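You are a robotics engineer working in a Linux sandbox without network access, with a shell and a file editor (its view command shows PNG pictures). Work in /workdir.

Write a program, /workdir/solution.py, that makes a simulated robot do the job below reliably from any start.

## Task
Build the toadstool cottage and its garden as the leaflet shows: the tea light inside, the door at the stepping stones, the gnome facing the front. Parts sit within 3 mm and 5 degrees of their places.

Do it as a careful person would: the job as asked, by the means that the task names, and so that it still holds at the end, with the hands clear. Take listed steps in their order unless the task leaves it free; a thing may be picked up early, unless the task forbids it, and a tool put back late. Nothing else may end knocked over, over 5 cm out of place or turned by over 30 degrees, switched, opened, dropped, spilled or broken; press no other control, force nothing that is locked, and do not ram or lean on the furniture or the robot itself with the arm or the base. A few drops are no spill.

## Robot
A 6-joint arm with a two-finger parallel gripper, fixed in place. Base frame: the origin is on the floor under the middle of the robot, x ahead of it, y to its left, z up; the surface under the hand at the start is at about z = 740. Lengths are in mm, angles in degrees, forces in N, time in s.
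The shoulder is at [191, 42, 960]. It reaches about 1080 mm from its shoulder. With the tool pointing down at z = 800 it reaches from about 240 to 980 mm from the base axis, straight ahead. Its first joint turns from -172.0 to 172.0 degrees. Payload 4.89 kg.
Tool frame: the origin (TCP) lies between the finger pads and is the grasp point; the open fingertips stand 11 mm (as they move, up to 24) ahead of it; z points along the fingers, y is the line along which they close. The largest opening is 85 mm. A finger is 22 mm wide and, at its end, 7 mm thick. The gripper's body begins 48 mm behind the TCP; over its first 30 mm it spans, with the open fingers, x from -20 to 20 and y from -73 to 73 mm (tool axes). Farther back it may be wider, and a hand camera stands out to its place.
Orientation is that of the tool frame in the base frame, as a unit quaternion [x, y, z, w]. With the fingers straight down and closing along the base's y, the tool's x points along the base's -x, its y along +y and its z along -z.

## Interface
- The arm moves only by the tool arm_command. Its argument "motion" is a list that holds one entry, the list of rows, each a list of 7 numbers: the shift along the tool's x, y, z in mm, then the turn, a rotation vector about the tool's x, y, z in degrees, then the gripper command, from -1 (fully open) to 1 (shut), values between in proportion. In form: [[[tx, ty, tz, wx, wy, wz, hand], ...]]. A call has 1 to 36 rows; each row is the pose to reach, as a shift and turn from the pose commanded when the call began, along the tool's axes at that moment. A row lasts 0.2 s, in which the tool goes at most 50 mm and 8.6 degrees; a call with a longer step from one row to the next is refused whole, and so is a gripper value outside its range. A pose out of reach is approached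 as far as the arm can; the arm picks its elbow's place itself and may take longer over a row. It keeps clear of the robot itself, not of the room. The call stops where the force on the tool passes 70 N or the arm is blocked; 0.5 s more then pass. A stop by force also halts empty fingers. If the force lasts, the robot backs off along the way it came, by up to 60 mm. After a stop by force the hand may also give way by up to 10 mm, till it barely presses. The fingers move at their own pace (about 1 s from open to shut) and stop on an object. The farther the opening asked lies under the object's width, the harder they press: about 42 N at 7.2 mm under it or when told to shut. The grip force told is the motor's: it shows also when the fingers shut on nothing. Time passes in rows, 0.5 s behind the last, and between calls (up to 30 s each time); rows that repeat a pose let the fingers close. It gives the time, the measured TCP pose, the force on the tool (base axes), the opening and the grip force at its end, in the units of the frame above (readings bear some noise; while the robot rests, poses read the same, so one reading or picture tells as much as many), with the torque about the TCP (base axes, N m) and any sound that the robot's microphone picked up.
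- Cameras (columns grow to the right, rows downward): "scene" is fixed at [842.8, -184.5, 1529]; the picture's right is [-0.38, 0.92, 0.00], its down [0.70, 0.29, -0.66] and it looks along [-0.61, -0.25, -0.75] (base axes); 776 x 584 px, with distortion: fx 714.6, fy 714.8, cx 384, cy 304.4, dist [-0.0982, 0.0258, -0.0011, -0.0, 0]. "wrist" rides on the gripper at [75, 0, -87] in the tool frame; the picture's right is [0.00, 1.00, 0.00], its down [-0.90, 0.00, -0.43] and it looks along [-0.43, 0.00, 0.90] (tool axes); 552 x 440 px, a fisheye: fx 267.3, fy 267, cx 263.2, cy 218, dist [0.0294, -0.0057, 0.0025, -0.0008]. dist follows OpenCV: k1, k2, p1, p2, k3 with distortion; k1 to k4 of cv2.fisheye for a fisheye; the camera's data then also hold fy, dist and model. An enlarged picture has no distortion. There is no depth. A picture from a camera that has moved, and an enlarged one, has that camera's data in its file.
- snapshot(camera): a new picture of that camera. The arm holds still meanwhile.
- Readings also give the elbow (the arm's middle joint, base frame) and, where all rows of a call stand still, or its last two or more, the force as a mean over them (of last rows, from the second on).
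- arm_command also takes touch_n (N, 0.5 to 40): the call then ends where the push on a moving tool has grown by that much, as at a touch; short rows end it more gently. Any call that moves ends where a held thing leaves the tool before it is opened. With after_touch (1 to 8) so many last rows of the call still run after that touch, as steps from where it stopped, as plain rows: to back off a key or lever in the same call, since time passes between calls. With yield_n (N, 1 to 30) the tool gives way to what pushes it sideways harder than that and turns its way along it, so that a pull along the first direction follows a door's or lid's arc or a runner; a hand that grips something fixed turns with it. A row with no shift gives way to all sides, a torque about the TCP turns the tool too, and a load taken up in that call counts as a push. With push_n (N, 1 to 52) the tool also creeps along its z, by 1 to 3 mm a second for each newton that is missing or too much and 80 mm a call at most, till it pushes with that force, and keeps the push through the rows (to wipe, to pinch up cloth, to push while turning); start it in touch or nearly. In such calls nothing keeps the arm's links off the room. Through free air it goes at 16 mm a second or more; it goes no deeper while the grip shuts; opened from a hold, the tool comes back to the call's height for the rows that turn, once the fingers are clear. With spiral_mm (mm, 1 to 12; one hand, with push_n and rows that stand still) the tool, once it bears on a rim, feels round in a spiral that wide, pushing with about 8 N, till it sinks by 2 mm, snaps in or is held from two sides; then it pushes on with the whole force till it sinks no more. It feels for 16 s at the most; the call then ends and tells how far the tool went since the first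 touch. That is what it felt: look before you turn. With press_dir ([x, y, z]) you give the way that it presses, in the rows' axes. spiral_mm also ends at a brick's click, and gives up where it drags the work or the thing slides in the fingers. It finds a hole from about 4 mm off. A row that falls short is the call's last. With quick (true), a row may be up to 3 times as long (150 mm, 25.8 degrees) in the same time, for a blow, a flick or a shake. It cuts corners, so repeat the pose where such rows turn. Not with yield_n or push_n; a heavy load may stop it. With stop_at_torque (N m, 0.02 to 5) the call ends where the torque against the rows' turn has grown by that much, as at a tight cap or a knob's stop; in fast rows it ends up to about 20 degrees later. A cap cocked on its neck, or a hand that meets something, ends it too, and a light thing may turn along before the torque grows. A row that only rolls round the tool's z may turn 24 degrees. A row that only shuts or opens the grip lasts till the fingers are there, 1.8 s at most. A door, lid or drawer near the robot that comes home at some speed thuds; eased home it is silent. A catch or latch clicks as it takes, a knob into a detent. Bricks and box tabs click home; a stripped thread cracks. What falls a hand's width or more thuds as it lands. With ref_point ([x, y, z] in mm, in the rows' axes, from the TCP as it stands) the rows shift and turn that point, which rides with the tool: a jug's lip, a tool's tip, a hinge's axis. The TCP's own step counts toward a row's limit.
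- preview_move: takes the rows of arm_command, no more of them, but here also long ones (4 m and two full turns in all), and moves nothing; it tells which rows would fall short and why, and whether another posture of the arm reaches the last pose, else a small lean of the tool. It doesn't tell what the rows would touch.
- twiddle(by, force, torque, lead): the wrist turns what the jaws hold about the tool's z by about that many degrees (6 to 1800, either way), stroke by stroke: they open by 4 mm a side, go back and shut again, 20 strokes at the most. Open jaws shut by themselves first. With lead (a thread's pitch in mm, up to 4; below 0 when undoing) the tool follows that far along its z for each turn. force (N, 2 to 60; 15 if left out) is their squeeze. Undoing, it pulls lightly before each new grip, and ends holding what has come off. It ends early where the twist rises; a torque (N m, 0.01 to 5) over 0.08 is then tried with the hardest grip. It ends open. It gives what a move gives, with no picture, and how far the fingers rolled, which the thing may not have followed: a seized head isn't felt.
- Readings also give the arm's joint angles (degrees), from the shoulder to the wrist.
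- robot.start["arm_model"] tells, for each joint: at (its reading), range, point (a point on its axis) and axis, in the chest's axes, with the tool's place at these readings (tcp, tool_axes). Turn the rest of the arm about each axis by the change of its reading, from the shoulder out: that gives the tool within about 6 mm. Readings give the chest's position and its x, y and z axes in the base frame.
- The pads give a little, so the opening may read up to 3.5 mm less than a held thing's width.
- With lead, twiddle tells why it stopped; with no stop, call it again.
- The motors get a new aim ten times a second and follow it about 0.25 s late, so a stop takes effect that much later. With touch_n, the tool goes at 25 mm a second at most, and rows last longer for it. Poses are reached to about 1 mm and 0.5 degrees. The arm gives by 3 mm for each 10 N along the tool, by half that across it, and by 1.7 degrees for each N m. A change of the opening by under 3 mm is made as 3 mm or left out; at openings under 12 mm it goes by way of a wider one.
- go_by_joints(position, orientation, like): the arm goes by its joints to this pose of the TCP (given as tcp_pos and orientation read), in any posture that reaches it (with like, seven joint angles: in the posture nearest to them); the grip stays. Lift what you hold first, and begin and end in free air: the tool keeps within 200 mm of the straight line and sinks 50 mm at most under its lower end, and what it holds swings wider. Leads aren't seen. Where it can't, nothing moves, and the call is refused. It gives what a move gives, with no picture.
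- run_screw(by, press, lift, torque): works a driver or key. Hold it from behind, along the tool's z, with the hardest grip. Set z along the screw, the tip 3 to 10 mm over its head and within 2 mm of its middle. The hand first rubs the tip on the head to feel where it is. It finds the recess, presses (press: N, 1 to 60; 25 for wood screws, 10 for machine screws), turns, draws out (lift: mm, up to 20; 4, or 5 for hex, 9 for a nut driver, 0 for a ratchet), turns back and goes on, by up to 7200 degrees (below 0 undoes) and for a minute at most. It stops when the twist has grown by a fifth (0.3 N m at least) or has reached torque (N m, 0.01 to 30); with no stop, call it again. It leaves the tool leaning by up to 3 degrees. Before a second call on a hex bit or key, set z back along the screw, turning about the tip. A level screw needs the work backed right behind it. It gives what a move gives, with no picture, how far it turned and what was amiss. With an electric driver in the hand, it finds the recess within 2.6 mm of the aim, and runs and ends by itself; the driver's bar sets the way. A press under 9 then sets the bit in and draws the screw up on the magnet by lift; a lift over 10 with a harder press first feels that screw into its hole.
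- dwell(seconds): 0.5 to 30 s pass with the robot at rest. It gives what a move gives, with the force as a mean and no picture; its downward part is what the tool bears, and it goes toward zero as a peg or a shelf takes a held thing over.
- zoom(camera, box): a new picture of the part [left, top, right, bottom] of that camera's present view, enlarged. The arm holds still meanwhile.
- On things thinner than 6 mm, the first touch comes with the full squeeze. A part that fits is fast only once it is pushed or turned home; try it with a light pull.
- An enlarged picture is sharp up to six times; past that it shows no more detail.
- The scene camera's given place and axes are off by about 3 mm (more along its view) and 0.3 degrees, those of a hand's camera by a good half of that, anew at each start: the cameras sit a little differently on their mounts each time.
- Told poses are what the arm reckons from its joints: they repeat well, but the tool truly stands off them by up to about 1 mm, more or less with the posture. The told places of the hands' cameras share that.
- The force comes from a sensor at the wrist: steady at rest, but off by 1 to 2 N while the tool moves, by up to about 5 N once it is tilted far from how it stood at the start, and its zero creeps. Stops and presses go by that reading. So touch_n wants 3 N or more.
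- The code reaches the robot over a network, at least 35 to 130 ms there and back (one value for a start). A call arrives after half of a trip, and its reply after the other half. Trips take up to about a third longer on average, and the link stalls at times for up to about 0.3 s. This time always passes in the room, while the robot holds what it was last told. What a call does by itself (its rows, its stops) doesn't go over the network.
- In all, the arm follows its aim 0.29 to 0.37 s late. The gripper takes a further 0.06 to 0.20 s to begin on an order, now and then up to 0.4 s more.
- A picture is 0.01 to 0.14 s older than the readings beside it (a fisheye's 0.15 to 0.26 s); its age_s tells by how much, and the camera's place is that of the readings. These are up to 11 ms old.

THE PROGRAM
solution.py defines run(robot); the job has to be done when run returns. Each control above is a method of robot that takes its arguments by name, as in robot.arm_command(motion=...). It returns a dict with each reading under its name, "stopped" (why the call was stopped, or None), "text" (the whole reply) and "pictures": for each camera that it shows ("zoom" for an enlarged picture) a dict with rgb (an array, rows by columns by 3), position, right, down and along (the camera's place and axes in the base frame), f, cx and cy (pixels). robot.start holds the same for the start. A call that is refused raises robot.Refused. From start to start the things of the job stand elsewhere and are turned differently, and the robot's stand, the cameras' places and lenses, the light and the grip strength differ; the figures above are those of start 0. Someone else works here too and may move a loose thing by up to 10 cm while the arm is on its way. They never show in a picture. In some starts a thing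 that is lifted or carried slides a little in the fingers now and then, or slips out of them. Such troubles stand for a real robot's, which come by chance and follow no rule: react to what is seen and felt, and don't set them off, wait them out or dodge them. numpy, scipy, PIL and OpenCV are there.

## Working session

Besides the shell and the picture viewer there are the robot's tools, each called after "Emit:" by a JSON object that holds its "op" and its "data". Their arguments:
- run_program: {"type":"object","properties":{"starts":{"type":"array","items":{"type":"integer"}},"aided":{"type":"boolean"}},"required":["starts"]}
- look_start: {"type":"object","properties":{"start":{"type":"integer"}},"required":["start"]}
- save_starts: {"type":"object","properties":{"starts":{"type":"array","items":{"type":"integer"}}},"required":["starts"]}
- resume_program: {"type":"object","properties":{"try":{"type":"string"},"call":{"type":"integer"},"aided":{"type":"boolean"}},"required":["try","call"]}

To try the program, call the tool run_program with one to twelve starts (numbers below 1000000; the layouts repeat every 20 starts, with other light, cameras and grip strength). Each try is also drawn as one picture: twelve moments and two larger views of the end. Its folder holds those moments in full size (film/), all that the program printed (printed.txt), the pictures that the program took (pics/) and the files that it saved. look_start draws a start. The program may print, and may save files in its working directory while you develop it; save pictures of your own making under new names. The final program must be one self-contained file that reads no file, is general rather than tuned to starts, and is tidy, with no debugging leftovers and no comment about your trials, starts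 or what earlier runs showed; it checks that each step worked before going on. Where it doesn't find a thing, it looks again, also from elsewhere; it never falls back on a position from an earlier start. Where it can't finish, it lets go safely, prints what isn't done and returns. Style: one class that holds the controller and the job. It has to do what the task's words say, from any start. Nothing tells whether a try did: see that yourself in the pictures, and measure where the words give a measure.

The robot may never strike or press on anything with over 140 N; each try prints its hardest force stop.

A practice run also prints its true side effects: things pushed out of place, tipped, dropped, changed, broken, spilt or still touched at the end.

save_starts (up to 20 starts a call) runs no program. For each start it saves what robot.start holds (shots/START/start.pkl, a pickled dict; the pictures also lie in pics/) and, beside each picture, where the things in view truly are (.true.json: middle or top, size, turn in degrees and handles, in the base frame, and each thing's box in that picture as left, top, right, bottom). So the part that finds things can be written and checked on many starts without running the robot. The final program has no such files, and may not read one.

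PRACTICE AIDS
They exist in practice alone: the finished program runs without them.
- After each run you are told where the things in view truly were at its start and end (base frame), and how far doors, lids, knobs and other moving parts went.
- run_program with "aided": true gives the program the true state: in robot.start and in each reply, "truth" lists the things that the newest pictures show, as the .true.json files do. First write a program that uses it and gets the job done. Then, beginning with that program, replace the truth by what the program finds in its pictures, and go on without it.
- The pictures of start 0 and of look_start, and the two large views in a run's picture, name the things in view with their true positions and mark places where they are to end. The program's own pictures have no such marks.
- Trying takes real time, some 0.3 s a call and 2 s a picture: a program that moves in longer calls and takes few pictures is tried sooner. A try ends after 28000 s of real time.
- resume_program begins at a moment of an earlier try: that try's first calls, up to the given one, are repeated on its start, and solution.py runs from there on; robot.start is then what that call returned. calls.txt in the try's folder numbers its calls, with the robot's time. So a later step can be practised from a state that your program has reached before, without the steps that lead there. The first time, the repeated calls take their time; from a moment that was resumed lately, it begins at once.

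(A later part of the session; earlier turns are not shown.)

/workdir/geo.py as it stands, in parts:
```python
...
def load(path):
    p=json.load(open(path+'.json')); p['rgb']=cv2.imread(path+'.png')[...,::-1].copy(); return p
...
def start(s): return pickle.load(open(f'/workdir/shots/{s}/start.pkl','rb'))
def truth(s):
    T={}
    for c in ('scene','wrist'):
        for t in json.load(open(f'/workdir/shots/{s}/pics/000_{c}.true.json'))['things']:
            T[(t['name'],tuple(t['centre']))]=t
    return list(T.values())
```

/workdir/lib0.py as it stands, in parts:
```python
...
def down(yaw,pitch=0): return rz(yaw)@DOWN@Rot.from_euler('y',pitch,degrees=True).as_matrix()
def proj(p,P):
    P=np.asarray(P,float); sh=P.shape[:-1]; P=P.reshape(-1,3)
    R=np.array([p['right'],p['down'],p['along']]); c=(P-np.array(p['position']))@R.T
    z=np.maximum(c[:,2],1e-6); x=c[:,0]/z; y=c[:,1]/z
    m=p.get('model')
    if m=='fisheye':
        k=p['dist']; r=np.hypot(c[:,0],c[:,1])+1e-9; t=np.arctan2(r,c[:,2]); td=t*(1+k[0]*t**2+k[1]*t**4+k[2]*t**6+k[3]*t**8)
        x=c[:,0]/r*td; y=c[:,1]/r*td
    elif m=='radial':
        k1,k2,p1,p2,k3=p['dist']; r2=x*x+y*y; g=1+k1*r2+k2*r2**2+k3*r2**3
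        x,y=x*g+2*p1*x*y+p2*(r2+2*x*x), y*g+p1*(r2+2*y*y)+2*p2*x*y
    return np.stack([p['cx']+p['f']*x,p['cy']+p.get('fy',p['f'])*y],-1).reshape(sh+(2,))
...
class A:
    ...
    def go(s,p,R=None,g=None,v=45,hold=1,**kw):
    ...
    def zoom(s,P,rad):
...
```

```bash
cd /workdir
grep -h -e TOUCH -e plate runs/009*/log.txt | paste - -; grep -h '^go' runs/009*/log.txt | python3 -c "
import sys,re
for l in sys.stdin:
    e=[float(v) for v in re.search(r'err \[([^\]]*)\]',l).group(1).split()]
    if max(map(abs,e))>2 and 'row' not in l: print(l[:100])
" | head; python3 - <<'E'
import cv2,numpy as np,glob
out=[]
for s,idx in ((11,(0,1,2,3,4,7)),(19,(0,1,2,5,6,7)),(12,(0,1,3,7,8,11))):
    F=sorted(glob.glob(f'runs/009_start{s}/pics/*zoom.png'))
    out.append(np.hstack([cv2.resize(cv2.imread(F[i]),(330,330),interpolation=cv2.INTER_AREA) for i in idx]))
cv2.imwrite('pics/a.png',np.vstack(out))
E
```

```text
plate [ 273.66158258 -553.47021249  765.        ] 30684	TOUCH [273.8, -553.7, 789.8] [-0.1, -0.4, 0.7]
plate [ 215.06246733 -595.81312075  765.        ] 30608	TOUCH [214.3, -595.7, 789.5] [1.0, -0.6, 1.1]
plate [ 266.34068034 -710.4545802   765.        ] 31396	TOUCH [266.1, -710.5, 789.1] [0.3, -0.7, 0.9]
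plate [ 326.69197311 -655.93515223  765.        ] 30348	TOUCH [326.5, -655.4, 790.1] [0.0, -0.2, 0.9]
plate [ 316.81933911 -700.00027086  765.        ] 29536	TOUCH [316.7, -699.6, 789.5] [-0.1, 0.7, 0.6]
plate [ 309.86593603 -651.34369823  765.        ] 31388	TOUCH [309.5, -652.0, 789.7] [0.3, 0.0, 0.6]
plate [ 322.3862069  -598.01777188  765.        ] 30160	TOUCH [322.6, -597.6, 789.8] [-0.6, 0.0, 1.2]
plate [ 269.93868922 -599.48757928  765.        ] 30272	TOUCH [269.7, -599.5, 789.3] [0.3, -0.2, 0.7]
plate [ 265.23086951 -703.65558597  765.        ] 30684	TOUCH [265.3, -704.2, 790.2] [0.2, -0.1, 0.8]
plate [ 220.61288673 -753.8642291   765.        ] 31288	TOUCH [221.2, -754.0, 788.6] [-0.2, -0.3, 0.8]
plate [ 312.11863973 -660.92661723  765.        ] 31288	TOUCH [312.0, -660.8, 789.6] [-0.1, 0.0, 1.0]
plate [ 323.39459601 -649.63529565  765.        ] 30644	TOUCH [323.2, -649.5, 789.9] [0.3, 0.1, 0.6]
go [  -4.9 -605.8  950. ] err [ 3.14 -0.29 -0.5 ] [ 0.08 -0.24 -0.  ] None 17.2 [-108.6, 19.4, 0.0, 
```

View /workdir/pics/a.png

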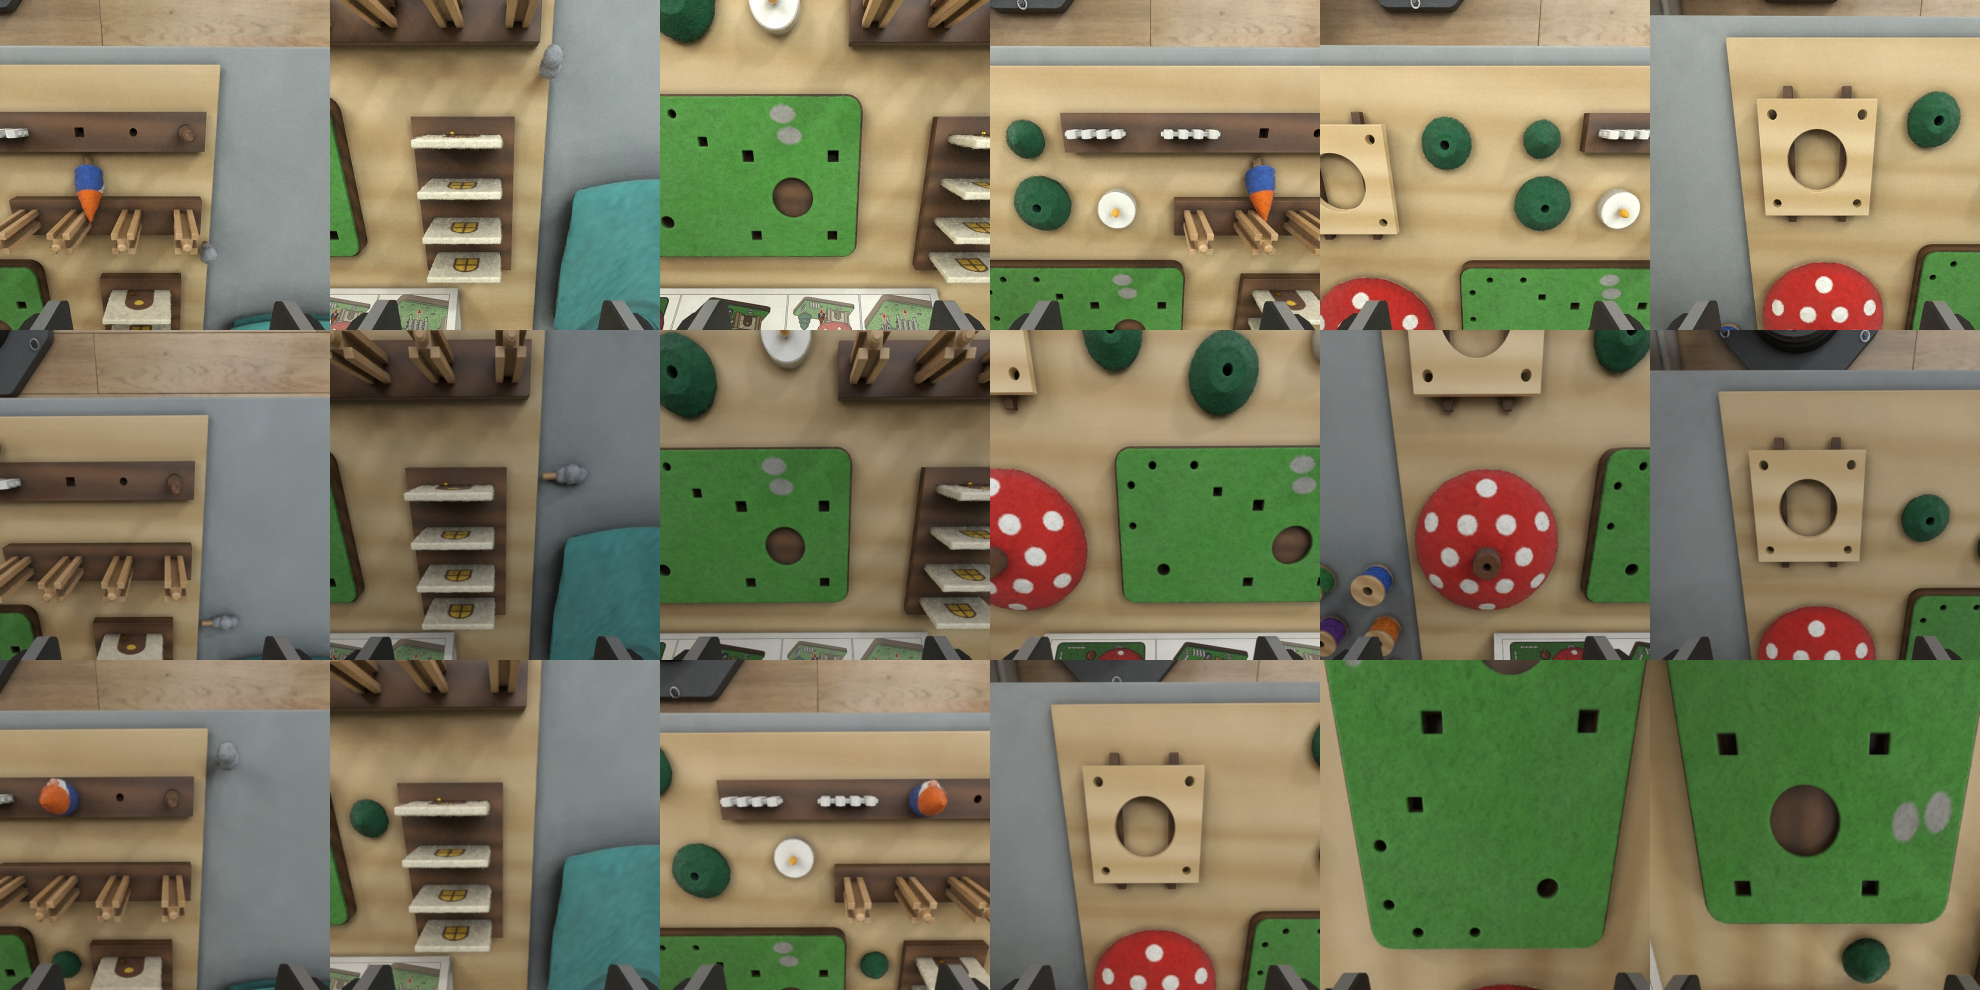

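```bash
cd /workdir
cat lib0.py > solution.py; cat >> solution.py <<'E'
def run(robot):
    a=A(robot)
    a.go([a.p[0],min(a.p[1],-430),1000]); c=np.array([320,-603,765.])
    a.go([320,-500,950],down(-90))
    for yaw,dx in ((-180,-50),(-180,55),(-90,55),(0,55),(0,-50)):
        P=c+[dx,0,0]; R=down(yaw); a.go(P+[0,0,105]-R[:,0]*35,R,hold=2); a.zoom(P,65)
    a.go([400,-450,950])
    for P,rad,Y in (([571,-355,768.],26,(90,45,0,-45,-90,-135,-180,-215)),([470,-362,778.],38,(-215,-180,-135,-90,-45,0,45,90))):
        for yaw in Y:
            R=down(yaw); a.go(np.array(P)+[0,0,92]+R[:,0]*85,R,hold=2); a.zoom(np.array(P),rad)
    R=down(0); a.go([171,-616,900],R,hold=2); a.zoom(np.array([102,-616,790.]),70)
E
```

```text
(no output)
```

Emit:
{"op": "run_program", "data": {"starts": [18]}}

```text
start 18: the program ran to its end; ended at 63 s after 47 calls; force stops 0; side effects: none; picture: runs/010_start18/film.png
truly, at the start (base frame, mm): grooved corner post middle [589.0, -474.0, 794.0], turned -180.0 degrees; grooved corner post middle [539.0, -474.0, 794.0], turned -180.0 degrees; grooved corner post middle [489.0, -474.0, 794.0], turned -180.0 degrees; grooved corner post middle [439.0, -475.0, 794.0], turned -180.0 degrees; battery tea light middle [372.0, -440.0, 764.0], turned 97.0 degrees; cream window wall middle [545.0, -600.0, 782.0], turned -180.0 degrees; cream window wall middle [545.0, -638.0, 782.0], turned -180.0 degrees; cream window wall middle [545.0, -676.0, 782.0], turned -180.0 degrees; brown door wall middle [545.0, -562.0, 782.0], turned -180.0 degrees; square ceiling frame middle [94.0, -441.0, 761.0], turned -180.0 degrees; red toadstool roof middle [102.0, -616.0, 784.0], turned -180.0 degrees; grey smoke puff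 middle [571.0, -355.0, 767.0], turned -55.0 degrees; fir trunk middle [589.0, -396.0, 791.0], turned -180.0 degrees; large fir tier middle [289.0, -463.0, 758.0], turned -180.0 degrees; middle fir tier middle [207.0, -463.0, 757.0], turned -180.0 degrees; top fir tier middle [278.0, -348.0, 761.0], turned -7.0 degrees
truly, at the end (base frame, mm): grooved corner post middle [589.0, -474.0, 794.0], turned -180.0 degrees; grooved corner post middle [539.0, -474.0, 794.0], turned -180.0 degrees; grooved corner post middle [489.0, -474.0, 794.0], turned -180.0 degrees; grooved corner post middle [439.0, -475.0, 794.0], turned -180.0 degrees; battery tea light middle [372.0, -440.0, 764.0], turned 97.0 degrees; cream window wall middle [545.0, -600.0, 782.0], turned -180.0 degrees; cream window wall middle [545.0, -638.0, 782.0], turned -180.0 degrees; cream window wall middle [545.0, -676.0, 782.0], turned -180.0 degrees; brown door wall middle [545.0, -562.0, 782.0], turned -180.0 degrees; square ceiling frame middle [94.0, -441.0, 761.0], turned -180.0 degrees; red toadstool roof middle [102.0, -616.0, 784.0], turned -180.0 degrees; grey smoke puff middle [571.0, -355.0, 767.0], turned -55.0 degrees; fir trunk middle [589.0, -396.0, 791.0], turned -180.0 degrees; large fir tier middle [289.0, -463.0, 758.0], turned -180.0 degrees; middle fir tier middle [207.0, -463.0, 757.0], turned -180.0 degrees; top fir tier middle [278.0, -348.0, 761.0], turned -7.0 degrees
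```

```bash
cd /workdir; ls; python3 - <<'E'
import cv2,numpy as np,glob
F=sorted(glob.glob('runs/010_start18/pics/*zoom.png'))
print(len(F))
I=[cv2.resize(cv2.imread(f),(330,330),interpolation=cv2.INTER_AREA) for f in F[5:]]+[np.zeros((330,330,3),np.uint8)]
cv2.imwrite('pics/a.png',np.vstack([np.hstack(I[k:k+6]) for k in (0,6,12)]))
E
```

```text
geo.py
lib0.py
pics
runs
shots
side.py
solution.py
start0
t1.py
22
```

View /workdir/pics/a.png

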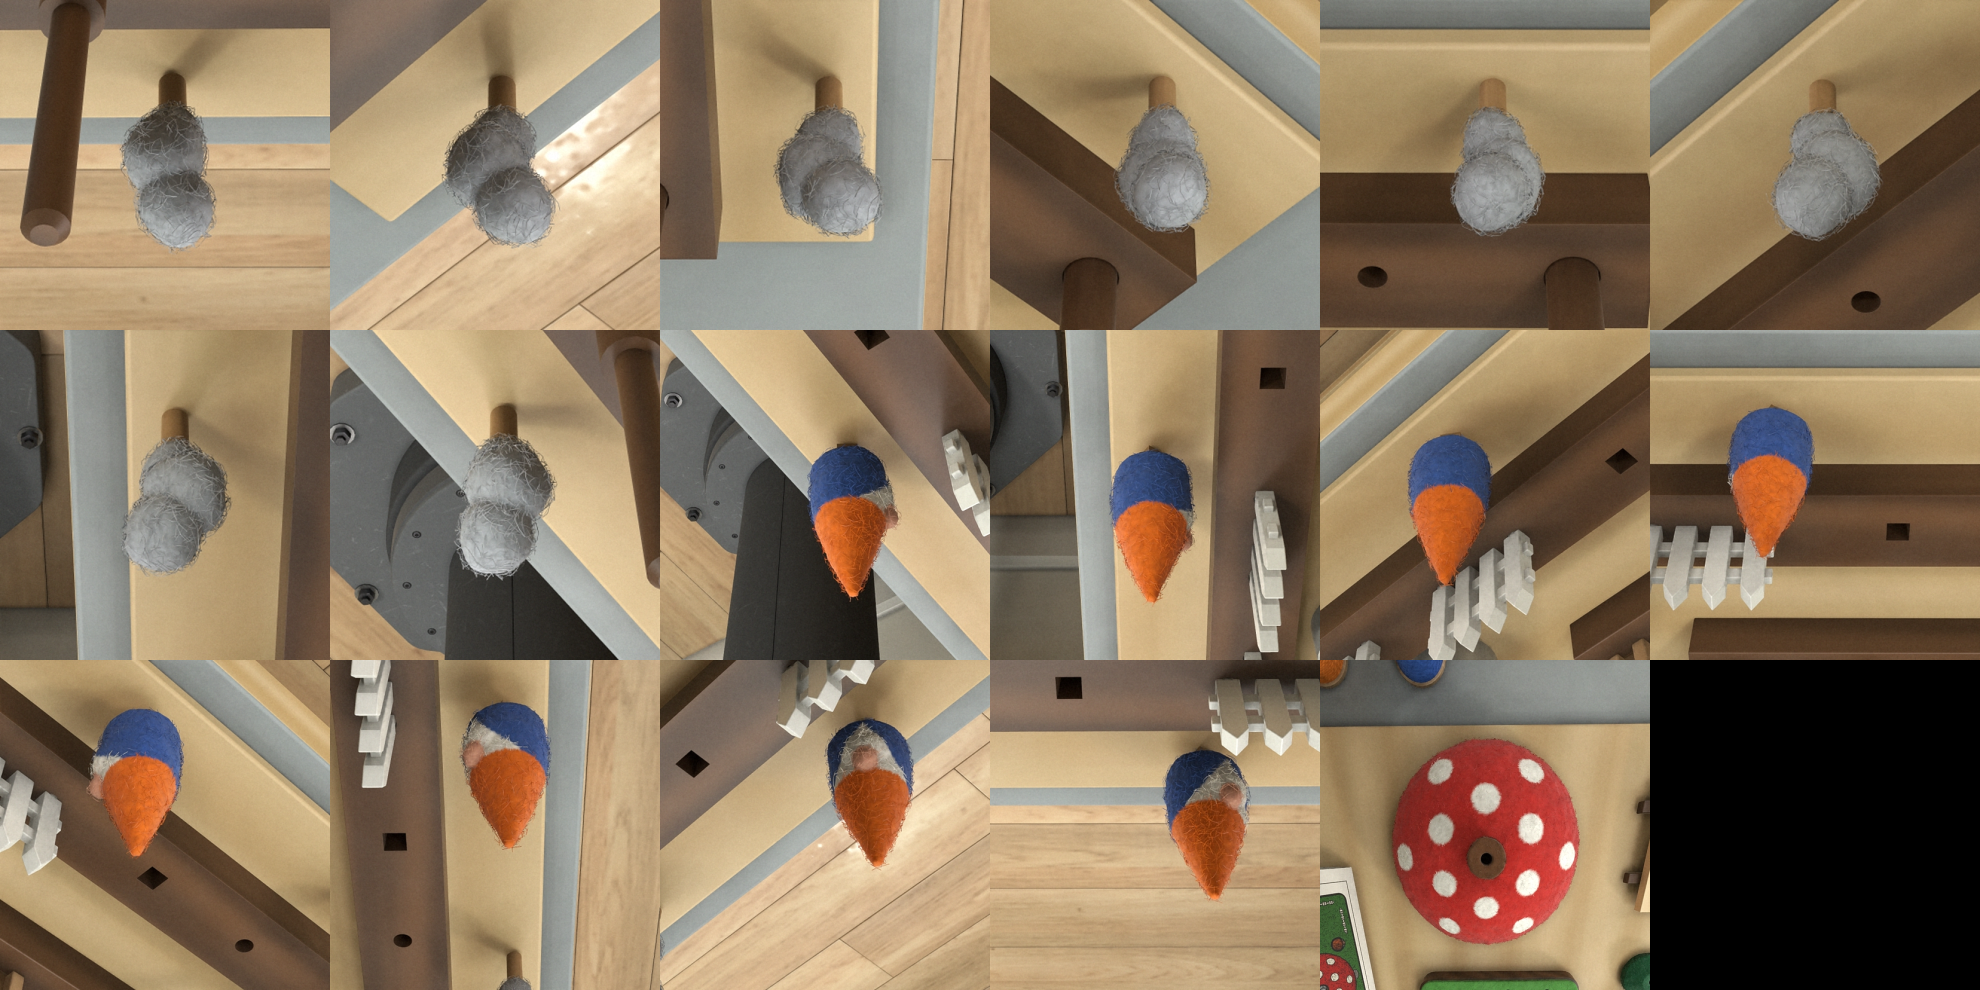

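```bash
cd /workdir; mkdir -p src; cat > src/a_geometry.py <<'E'
"""Builds the toadstool cottage night light and its garden, in the order of its leaflet.

Every piece of the kit is described as a few convex solids.  The same description serves to find the
piece in the hand camera's pictures (by its edges and colours) and to choose grips that keep the hand
clear of everything else.  Poses are 4 x 4 matrices; lengths are in mm and angles in degrees.
"""
import itertools
from types import SimpleNamespace as Record

import cv2
import numpy as np
from scipy import ndimage
from scipy.spatial import ConvexHull, cKDTree
from scipy.spatial.transform import Rotation


# ---------------------------------------------------------------------------------------------- poses

def pose(x=0.0, y=0.0, z=0.0, yaw=0.0, pitch=0.0, roll=0.0):
    T = np.eye(4)
    T[:3, :3] = Rotation.from_euler("ZYX", [yaw, pitch, roll], degrees=True).as_matrix()
    T[:3, 3] = x, y, z
    return T


def nudge(v):
    """The pose given by a shift and a rotation vector."""
    T = np.eye(4)
    T[:3, :3] = Rotation.from_rotvec(v[3:6], degrees=True).as_matrix()
    T[:3, 3] = v[:3]
    return T


def inverse(T):
    return np.linalg.inv(T)


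def apply(T, points):
    return np.asarray(points, float) @ T[:3, :3].T + T[:3, 3]


def shifted(T, by):
    moved = T.copy()
    moved[:3, 3] += by
    return moved


def raised(T, height):
    return shifted(T, (0, 0, height))


def unit(v):
    return v / (np.linalg.norm(v, axis=-1, keepdims=True) + 1e-12)


def wrap(angle):
    return (angle + 180) % 360 - 180


def heading(T):
    return np.degrees(np.arctan2(-T[0, 1], T[1, 1]))


def lean(T):
    return np.degrees(np.arccos(np.clip(T[2, 2], -1, 1)))


def distance(A, B):
    return np.linalg.norm(A[:3, 3] - B[:3, 3])


def angle_between(A, B):
    return np.degrees(Rotation.from_matrix(A[:3, :3].T @ B[:3, :3]).magnitude())


# --------------------------------------------------------------------------------------------- solids

def solid(corners, colour, step=1.0):
    """A convex solid: its planes, points along its edges and points on its skin."""
    corners = np.asarray(corners, float)
    hull = ConvexHull(corners)
    normals = hull.equations[:, :3]
    edges = []
    for i, k in itertools.product(range(len(normals)), range(3)):
        j = hull.neighbors[i, k]
        bend = normals[i] @ normals[j]
        if j > i and bend < 1 - 1e-6:
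            a, b = corners[np.delete(hull.simplices[i], k)]
            count = int(round(np.linalg.norm(b - a) / step))
            for t in (np.arange(count) + 0.5) / max(count, 1):
                edges.append(np.r_[a + t * (b - a), unit(b - a), normals[i], normals[j], bend < 0.7])
    triangles = corners[hull.simplices]
    areas = np.linalg.norm(np.cross(*(triangles[:, 1:] - triangles[:, :1]).swapaxes(0, 1)), axis=1) / 2
    count = max(8, int(areas.sum() / (2 * step) ** 2))
    face = np.searchsorted(np.cumsum(areas), (np.arange(count) + 0.5) / count * areas.sum())
    spread = np.arange(count)[:, None] * [0.7548776662, 0.5698402910] % 1
    spread = np.where(spread.sum(1, keepdims=True) > 1, 1 - spread, spread)
    skin = np.einsum("nk,nkd->nd", np.c_[spread, 1 - spread.sum(1)], triangles[face])
    middle = (corners.min(0) + corners.max(0)) / 2
    return Record(planes=np.unique(hull.equations.round(6), axis=0), edges=np.reshape(edges, (-1, 13)),
                  skin=np.c_[skin, normals[face]], colour=colour, middle=middle,
                  radius=np.linalg.norm(corners - middle, axis=1).max())


def box(xs, ys, zs):
    return np.array(list(itertools.product(xs, ys, zs)), float)


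def lathe(profile, x=0.0, y=0.0, sides=24):
    """Corners of a body of revolution, from (radius, height) pairs."""
    a = np.arange(sides) * 2 * np.pi / sides
    grow = 1 + (np.pi / sides) ** 2 / 3
    return np.vstack([np.c_[x + grow * r * np.cos(a), y + grow * r * np.sin(a), np.full(sides, z)]
                      for r, z in profile])


def ball(x, y, z, radius):
    a = np.radians(np.arange(-80, 81, 20))
    return lathe(zip(radius * np.cos(a), z + radius * np.sin(a)), x, y, 16)


def slab(outline, z0, z1):
    return np.array([(x, y, z) for x, y in outline for z in (z0, z1)])


def round_peg(radius, length, x=0.0):
    return lathe([(radius - 1, 0), (radius, 1), (radius, length)], x, sides=16)


def square_peg(half, length):
    foot = (1.1 - half, half - 1.1)
    return np.vstack([box(foot, foot, [0]), box((-half, half), (-half, half), (1.1, length))])


def round_hole(x, y, radius, z=0.0, colour="dark"):
    return solid(lathe([(radius, z), (radius, z + 0.15)], x, y, 16 if radius < 8 else 40), colour, 0.7)


def square_hole(x, y, half):
    return solid(box((x - half, x + half), (y - half, y + half), (0, 0.15)), "dark", 0.7)


def body(solids):
    """Several solids as one rigid body."""
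    edges = np.vstack([s.edges for s in solids])
    skin = np.vstack([s.skin for s in solids])
    cloud = np.vstack([edges[:, :3], skin[:, :3]])
    cloud = cloud[np.unique((cloud / 2).round(), axis=0, return_index=True)[1]]
    middle = (cloud.min(0) + cloud.max(0)) / 2
    return Record(solids=solids, edges=edges, skin=skin, cloud=cloud, middle=middle,
                  colours=np.concatenate([[s.colour] * len(s.skin) for s in solids]),
                  radius=np.linalg.norm(cloud - middle, axis=1).max())


def hidden(points, eye, bodies, slack):
    """Which of the points the placed bodies hide from the eye."""
    blocked = np.zeros(len(points), bool)
    points = points + slack * unit(eye - points)
    for shape, T in bodies:
        back = inverse(T)
        starts = apply(back, points)
        rays = apply(back, eye) - starts
        ahead, lengths = unit(rays), np.linalg.norm(rays, axis=1)

        def passing(item):
            to = item.middle - starts
            along = np.clip(np.sum(to * ahead, 1), 0, lengths)
            return ~blocked & (np.linalg.norm(to - along[:, None] * ahead, axis=1) < item.radius)

        if not passing(shape).any():
            continue
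        for s in shape.solids:
            near = np.flatnonzero(passing(s))
            outside = starts[near] @ s.planes[:, :3].T + s.planes[:, 3] + 0.03
            rate = rays[near] @ s.planes[:, :3].T
            t = -outside / np.where(np.abs(rate) < 1e-9, 1e-9, rate)
            enters = np.where(rate < -1e-9, t, 0).max(1, initial=0)
            blocked[near] = enters < np.where(rate < -1e-9, 1, t).min(1, initial=1)
    return blocked


def visible_edges(shape, T, eye, others=()):
    """Points of the body's creases and outline seen from the eye, with their directions (body frame)."""
    E = shape.edges
    to_eye = apply(inverse(T), eye) - E[:, :3]
    first, second = np.sum(E[:, 6:9] * to_eye, 1) > 0, np.sum(E[:, 9:12] * to_eye, 1) > 0
    E = E[(first != second) | (first & (E[:, 12] > 0))]
    return E[~hidden(apply(T, E[:, :3]), eye, [(shape, T), *others], 0.4), :6]


def visible_skin(shape, T, eye, others=(), most=400):
    """Points of the body's skin that face the eye and are seen from it, with their colours."""
    S = shape.skin
    facing = np.sum(S[:, 3:] * unit(apply(inverse(T), eye) - S[:, :3]), 1)
    keep = np.flatnonzero(facing > 0.35)
    keep = keep[::1 + len(keep) // most]
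    keep = keep[~hidden(apply(T, S[keep, :3]), eye, [(shape, T), *others], 0.02)]
    return S[keep, :3], shape.colours[keep]

E
cat > dev.py <<'E'
import numpy as np, cv2, json, glob, os
np.set_printoptions(precision=2,suppress=True,linewidth=170)
def source(*names):
    return ''.join(open(f).read() for f in sorted(glob.glob('/workdir/src/*.py')) if os.path.basename(f)[0] in names)
def raw(f):
    p=json.load(open(f[:-4]+'.json')); p['rgb']=cv2.imread(f)[...,::-1].copy(); return p
def zooms(run): return sorted(glob.glob(f'/workdir/runs/{run}/pics/*zoom.png'))
def sheet(ims,cols,path='/workdir/pics/a.png',size=None):
    if size: ims=[cv2.resize(i,(size,size),interpolation=cv2.INTER_AREA) for i in ims]
    ims=list(ims)+[np.zeros_like(ims[0])]*(-len(ims)%cols)
    cv2.imwrite(path,np.vstack([np.hstack(ims[k:k+cols]) for k in range(0,len(ims),cols)]))
E
cat > src/c_vision.py <<'E'

# --------------------------------------------------------------------------------------------- vision

def camera_pose(picture):
    T = np.eye(4)
    T[:3, :3] = np.array([picture["right"], picture["down"], picture["along"]]).T
    T[:3, :3] = Rotation.from_matrix(T[:3, :3]).as_matrix()
    T[:3, 3] = picture["position"]
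    return T


def through_lens(lens, local):
    """Pixels of points given in the camera's frame."""
    xy = local[..., :2] / np.maximum(local[..., 2:], 1e-3)
    r = np.linalg.norm(xy, axis=-1, keepdims=True) + 1e-9
    if lens.get("model") == "fisheye":
        theta = np.arctan(r)
        xy = xy / r * theta * np.polyval([*lens["dist"][3::-1], 1], theta ** 2)
    elif lens.get("model") == "radial":
        k1, k2, _, _, k3 = lens["dist"]
        xy = xy * np.polyval([k3, k2, k1, 1], np.minimum(r, 1) ** 2)
    return xy * [lens["f"], lens.get("fy", lens["f"])] + [lens["cx"], lens["cy"]]


def make_view(picture, camera):
    """A picture made ready for measuring: brightness and two colour differences, evenly scaled."""
    rgb = picture["rgb"].astype(np.float32)
    red, green, blue = cv2.split(cv2.GaussianBlur(rgb, (0, 0), 1.0))
    bright = (red + green + blue) / 3
    level = cv2.GaussianBlur(bright, (0, 0), 12) + 0.5 * bright.mean() + 5
    channels = cv2.merge([0.7 * bright, red - green, (red + green) / 2 - blue])
    return Record(lens={k: v for k, v in picture.items() if k != "rgb"}, camera=camera, rgb=rgb,
                  channels=channels, level=level, field=None, others=[], hand=None)


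def project(view, points):
    return through_lens(view.lens, apply(inverse(view.camera), points))


def in_picture(view, pixels, margin=3):
    height, width = view.level.shape
    return np.all((pixels > margin) & (pixels < [width - 1 - margin, height - 1 - margin]), axis=-1)


def sample(image, pixels):
    """The image's values at the pixels (rows x columns x 2)."""
    pixels = np.clip(pixels, -9, 9999).astype(np.float32)
    return cv2.remap(image, pixels[..., 0], pixels[..., 1], cv2.INTER_LINEAR, borderMode=cv2.BORDER_REPLICATE)


def edge_field(channels, level, blur):
    """Edge strength (0 to 1) times the cosine and the sine of twice the edge normal's angle."""
    gx = cv2.Sobel(channels, cv2.CV_32F, 1, 0, scale=1 / 8) / level[..., None]
    gy = cv2.Sobel(channels, cv2.CV_32F, 0, 1, scale=1 / 8) / level[..., None]
    xx, yy, xy = (cv2.GaussianBlur((a * b).sum(-1), (0, 0), blur) for a, b in ((gx, gx), (gy, gy), (gx, gy)))
    return cv2.merge([xx - yy, 2 * xy]) / (xx + yy + FAINT_EDGE ** 2)[..., None]


def doubled(normals):
    return np.stack([normals[..., 0] ** 2 - normals[..., 1] ** 2, 2 * normals[..., 0] * normals[..., 1]], -1)


def trace(view, shape, T, most=500):
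    """The body's edges in a view: points (body frame), pixels, normals and pixels per mm."""
    E = visible_edges(shape, T, view.camera[:3, 3], view.others)
    pixels = project(view, apply(T, E[:, :3]))
    along = project(view, apply(T, E[:, :3] + 0.1 * E[:, 3:])) - pixels
    scale = view.lens["f"] / np.maximum(apply(inverse(view.camera) @ T, E[:, :3])[:, 2], 1)
    keep = np.flatnonzero(in_picture(view, pixels) & (np.linalg.norm(along, axis=1) > 0.03 * scale))
    keep = keep[::1 + len(keep) // most]
    return Record(points=E[keep, :3], pixels=pixels[keep], scale=scale[keep],
                  normals=unit(along[keep]) @ [[0, 1], [-1, 0]])


def edge_offsets(view, edges, reach):
    """For each traced point: how far (mm) along its normal the picture has an edge, and how clear it is."""
    scale = np.median(edges.scale)
    pace = max(1.0, scale / 5)
    half = int(np.ceil(max(2.5, reach * scale / pace))) + 1
    steps = np.arange(-half, half + 1) * pace
    lines = edges.pixels[:, None] + steps[:, None] * edges.normals[:, None]
    side = (edges.normals @ [[0, 1], [-1, 0]])[:, None] * max(1.0, 0.3 * scale)
    profile = sum(sample(view.channels, lines + k * side) for k in range(-2, 3)) / 5
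    slope = np.linalg.norm(profile[:, 2:] - profile[:, :-2], axis=-1) / 2
    slope /= sample(view.level, edges.pixels[:, None])
    middle = slope[:, 1:-1]
    peaks = (middle >= slope[:, :-2]) & (middle > slope[:, 2:])
    clear = middle ** 2 / (middle ** 2 + FAINT_EDGE ** 2)
    best = np.argmax(peaks * clear * np.sqrt(middle) * np.exp(-1.5 * (steps[2:-2] / steps[-2]) ** 2), axis=1)
    rows = np.arange(len(best))
    a, b, c = (slope[rows, best + k] for k in range(3))
    between = np.clip((a - c) / (2 * (a - 2 * b + c) - 1e-9), -0.5, 0.5)
    return (steps[2:-2][best] + pace * between) / edges.scale, (peaks * clear)[rows, best]


def fit_edges(views, shape, place, spread, reaches):
    """Least squares on edge offsets.  place(v) gives the body's pose in each view's camera frame."""
    spread = np.asarray(spread, float)
    free = np.flatnonzero(spread > 0)
    v = np.zeros(len(spread))
    for reach in reaches:
        local = place(v)
        probes = [place(v + 0.01 * np.eye(len(v))[k]) for k in free]
        rows, offsets, weights = [], [], []
        for i, view in enumerate(views):
            edges = trace(view, shape, view.camera @ local[i])
            if len(edges.points) < 8:
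                continue
            offset, clear = edge_offsets(view, edges, reach)
            moves = [through_lens(view.lens, apply(p[i], edges.points)) - edges.pixels for p in probes]
            rows.append(np.einsum("knd,nd->nk", moves, edges.normals) / (0.01 * edges.scale[:, None]))
            offsets.append(offset)
            weights.append(clear / (0.3 ** 2 + (1.0 / edges.scale) ** 2) * min(1.0, 100 / len(offset)))
        if not rows:
            break
        J, offset, weight = np.vstack(rows), np.concatenate(offsets), np.concatenate(weights)
        step = np.zeros(len(free))
        for width in reach * np.array([1.0, 0.6, 0.4, 0.3]):
            w = weight / (1 + ((offset - J @ step) / max(width, 0.2)) ** 2) ** 2
            normal = J.T @ (J * w[:, None]) + np.diag(spread[free] ** -2)
            step = np.linalg.solve(normal, J.T @ (w * offset) - v[free] / spread[free] ** 2)
        v[free] += step
    return v


def refine(views, shape, T, spread, axes=None, reaches=(2.0, 1.2, 0.7, 0.5)):
    """The pose near T that suits the views best.  spread: how far it may be off along and about the axes."""
    axes = pose(*apply(T, shape.middle)) if axes is None else axes
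    cameras = [inverse(view.camera) for view in views]
    tail = inverse(axes) @ T

    def place(v):
        moved = axes @ nudge(v) @ tail
        return [c @ moved for c in cameras]

    return axes @ nudge(fit_edges(views, shape, place, spread, reaches)) @ tail

E
cat > src/b_kit.py <<'E'

# ------------------------------------------------------------------------------------------- the kit

FAINT_EDGE = 0.008
E
cat > t2.py <<'E'
from dev import *
exec(source('a','b','c'))
def overlay(view,items,zoom=1,gamma=.75):
    im=(255*(view.rgb/255)**gamma).astype(np.uint8)[...,::-1].copy()
    im=cv2.resize(im,None,fx=zoom,fy=zoom,interpolation=cv2.INTER_CUBIC)
    for sh,T in items:
        for p in trace(view,sh,T,3000).pixels: cv2.circle(im,(int(round(((p[0]+.5)*zoom-.5)*8)),int(round(((p[1]+.5)*zoom-.5)*8))),5,(255,0,255),-1,cv2.LINE_AA,3)
    return im
def plate_shape(x0=-166,x1=62,y0=-66,y1=84,r=11):
    a=np.radians(np.arange(0,91,15))
    out=[(cx+sx*r*np.cos(t),cy+sy*r*np.sin(t)) for cx,sx in((x0+r,-1),(x1-r,1)) for cy,sy in((y0+r,-1),(y1-r,1)) for t in a]
    return solid(slab(out,-19,0),'lawn',2.5)
holes=[square_hole(x,y,5) for x in(-38,38) for y in(-38,38)]+[square_hole(-76,50,4),round_hole(0,0,19.4),round_hole(-124,-24,6.35)]+[round_hole(x,y,3.4) for x,y in((-153,20),(-153,56),(-134,72),(-98,72))]
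def calib(F,T0,dz=0):
    sh=body(holes); V=[make_view(p,camera_pose(p)) for p in map(raw,F)]
    told=[v.camera for v in V]
    def place(v):
        T=T0@nudge(v[:6]); C=nudge(v[6:]); return [inverse(c@C)@T for c in told]
    v=fit_edges(V,sh,place,[10,10,0,0,0,2,3,3,4,.3,.3,.3],(6,5,4,3,2,1,.7,.5))
    T=T0@nudge(v[:6]); C=nudge(v[6:])
    for w in V: w.camera=w.camera@C
    return V,T,C,v
if __name__=='__main__':
    from geo import truth
    for s in (0,2,3,5,8,10,11,12,14,15,17,19):
        t=[t for t in truth(s) if t['name']=='fir trunk'][0]['centre']
        V,T,C,v=calib(zooms(f'009_start{s}')[8:13],pose(t[0]-216.3,t[1]-217,765.6,.2))
        res=[]
        for w in V:
            T2=refine([w],body(holes),T,[2,2,0,0,0,0]); res+=list((T2-T)[:2,3])
        print(s,v[[0,1,5]],v[6:],np.array(res))
E
time python3 t2.py
```

```text
0 [ 0.25 -0.05  0.01] [ 0.28  0.44 -0.11 -0.13 -0.02  0.18] [ 0.02  0.03 -0.31 -0.26  0.03  0.02  0.09  0.02 -0.01 -0.02]
2 [-0.21 -0.33 -0.03] [-0.1   1.08  0.44 -0.12 -0.01 -0.1 ] [-0.07 -0.08  0.04  0.01 -0.11  0.03  0.16 -0.09 -0.01  0.05]
3 [-3.25 -1.92 -0.1 ] [ 1.06  0.32 -3.02 -0.1   0.12  0.19] [ 0.08  0.03 -0.03  0.01  0.09 -0.08  0.13  0.07 -0.06 -0.02]
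5 [-0.81 -3.39  0.02] [-1.07  0.85 -0.18 -0.21  0.03 -0.07] [ 0.07 -0.02 -0.2   0.03  0.08  0.03  0.22 -0.12 -0.08  0.03]
8 [ 0.73 -1.67 -0.09] [ 0.23  0.7   0.87 -0.11  0.01 -0.04] [-0.01 -0.06  0.01  0.02 -0.04  0.02 -0.13 -0.08  0.1   0.06]
10 [-1.99 -2.86  0.03] [-0.76  0.6  -0.38 -0.09 -0.   -0.05] [ 0.11 -0.01 -0.    0.03 -0.13 -0.04 -0.09  0.01  0.04  0.01]
11 [-1.95 -0.08  0.01] [-1.59  0.43 -4.92 -0.11  0.01 -0.15] [ 0.16 -0.   -0.28  0.01 -0.04 -0.07  0.    0.06 -0.01 -0.01]
12 [-1.21 -0.42 -0.09] [-0.26 -0.63  2.25 -0.13 -0.12  0.17] [ 0.25  0.02 -0.19 -0.02 -0.12 -0.05  0.12  0.1  -0.01  0.02]
14 [-1.78 -2.63 -0.06] [-0.12  0.    1.05 -0.08 -0.02  0.11] [ 0.14  0.05 -0.16 -0.19 -0.01  0.02  0.08  0.06 -0.02 -0.04]
15 [-2.35 -1.24  0.01] [-0.41 -0.03 -3.06 -0.12 -0.03 -0.04] [ 0.09 -0.01 -0.12  0.04  0.03  0.01  0.19 -0.06 -0.11  0.02]
17 [-1.84 -0.08 -0.02] [ 0.87  0.98 -2.61 -0.09  0.05  0.02] [ 0.05 -0.04 -0.02  0.13 -0.08 -0.19 -0.13 -0.    0.07  0.07]
19 [ 0.95 -0.67 -0.05] [ 1.87 -0.45 -3.81 -0.02 -0.07  0.22] [ 0.05  0.05 -0.26 -0.02  0.11 -0.03  0.08  0.03 -0.08 -0.04]
real	0m5.830s
user	0m5.621s
sys	0m0.214s
```

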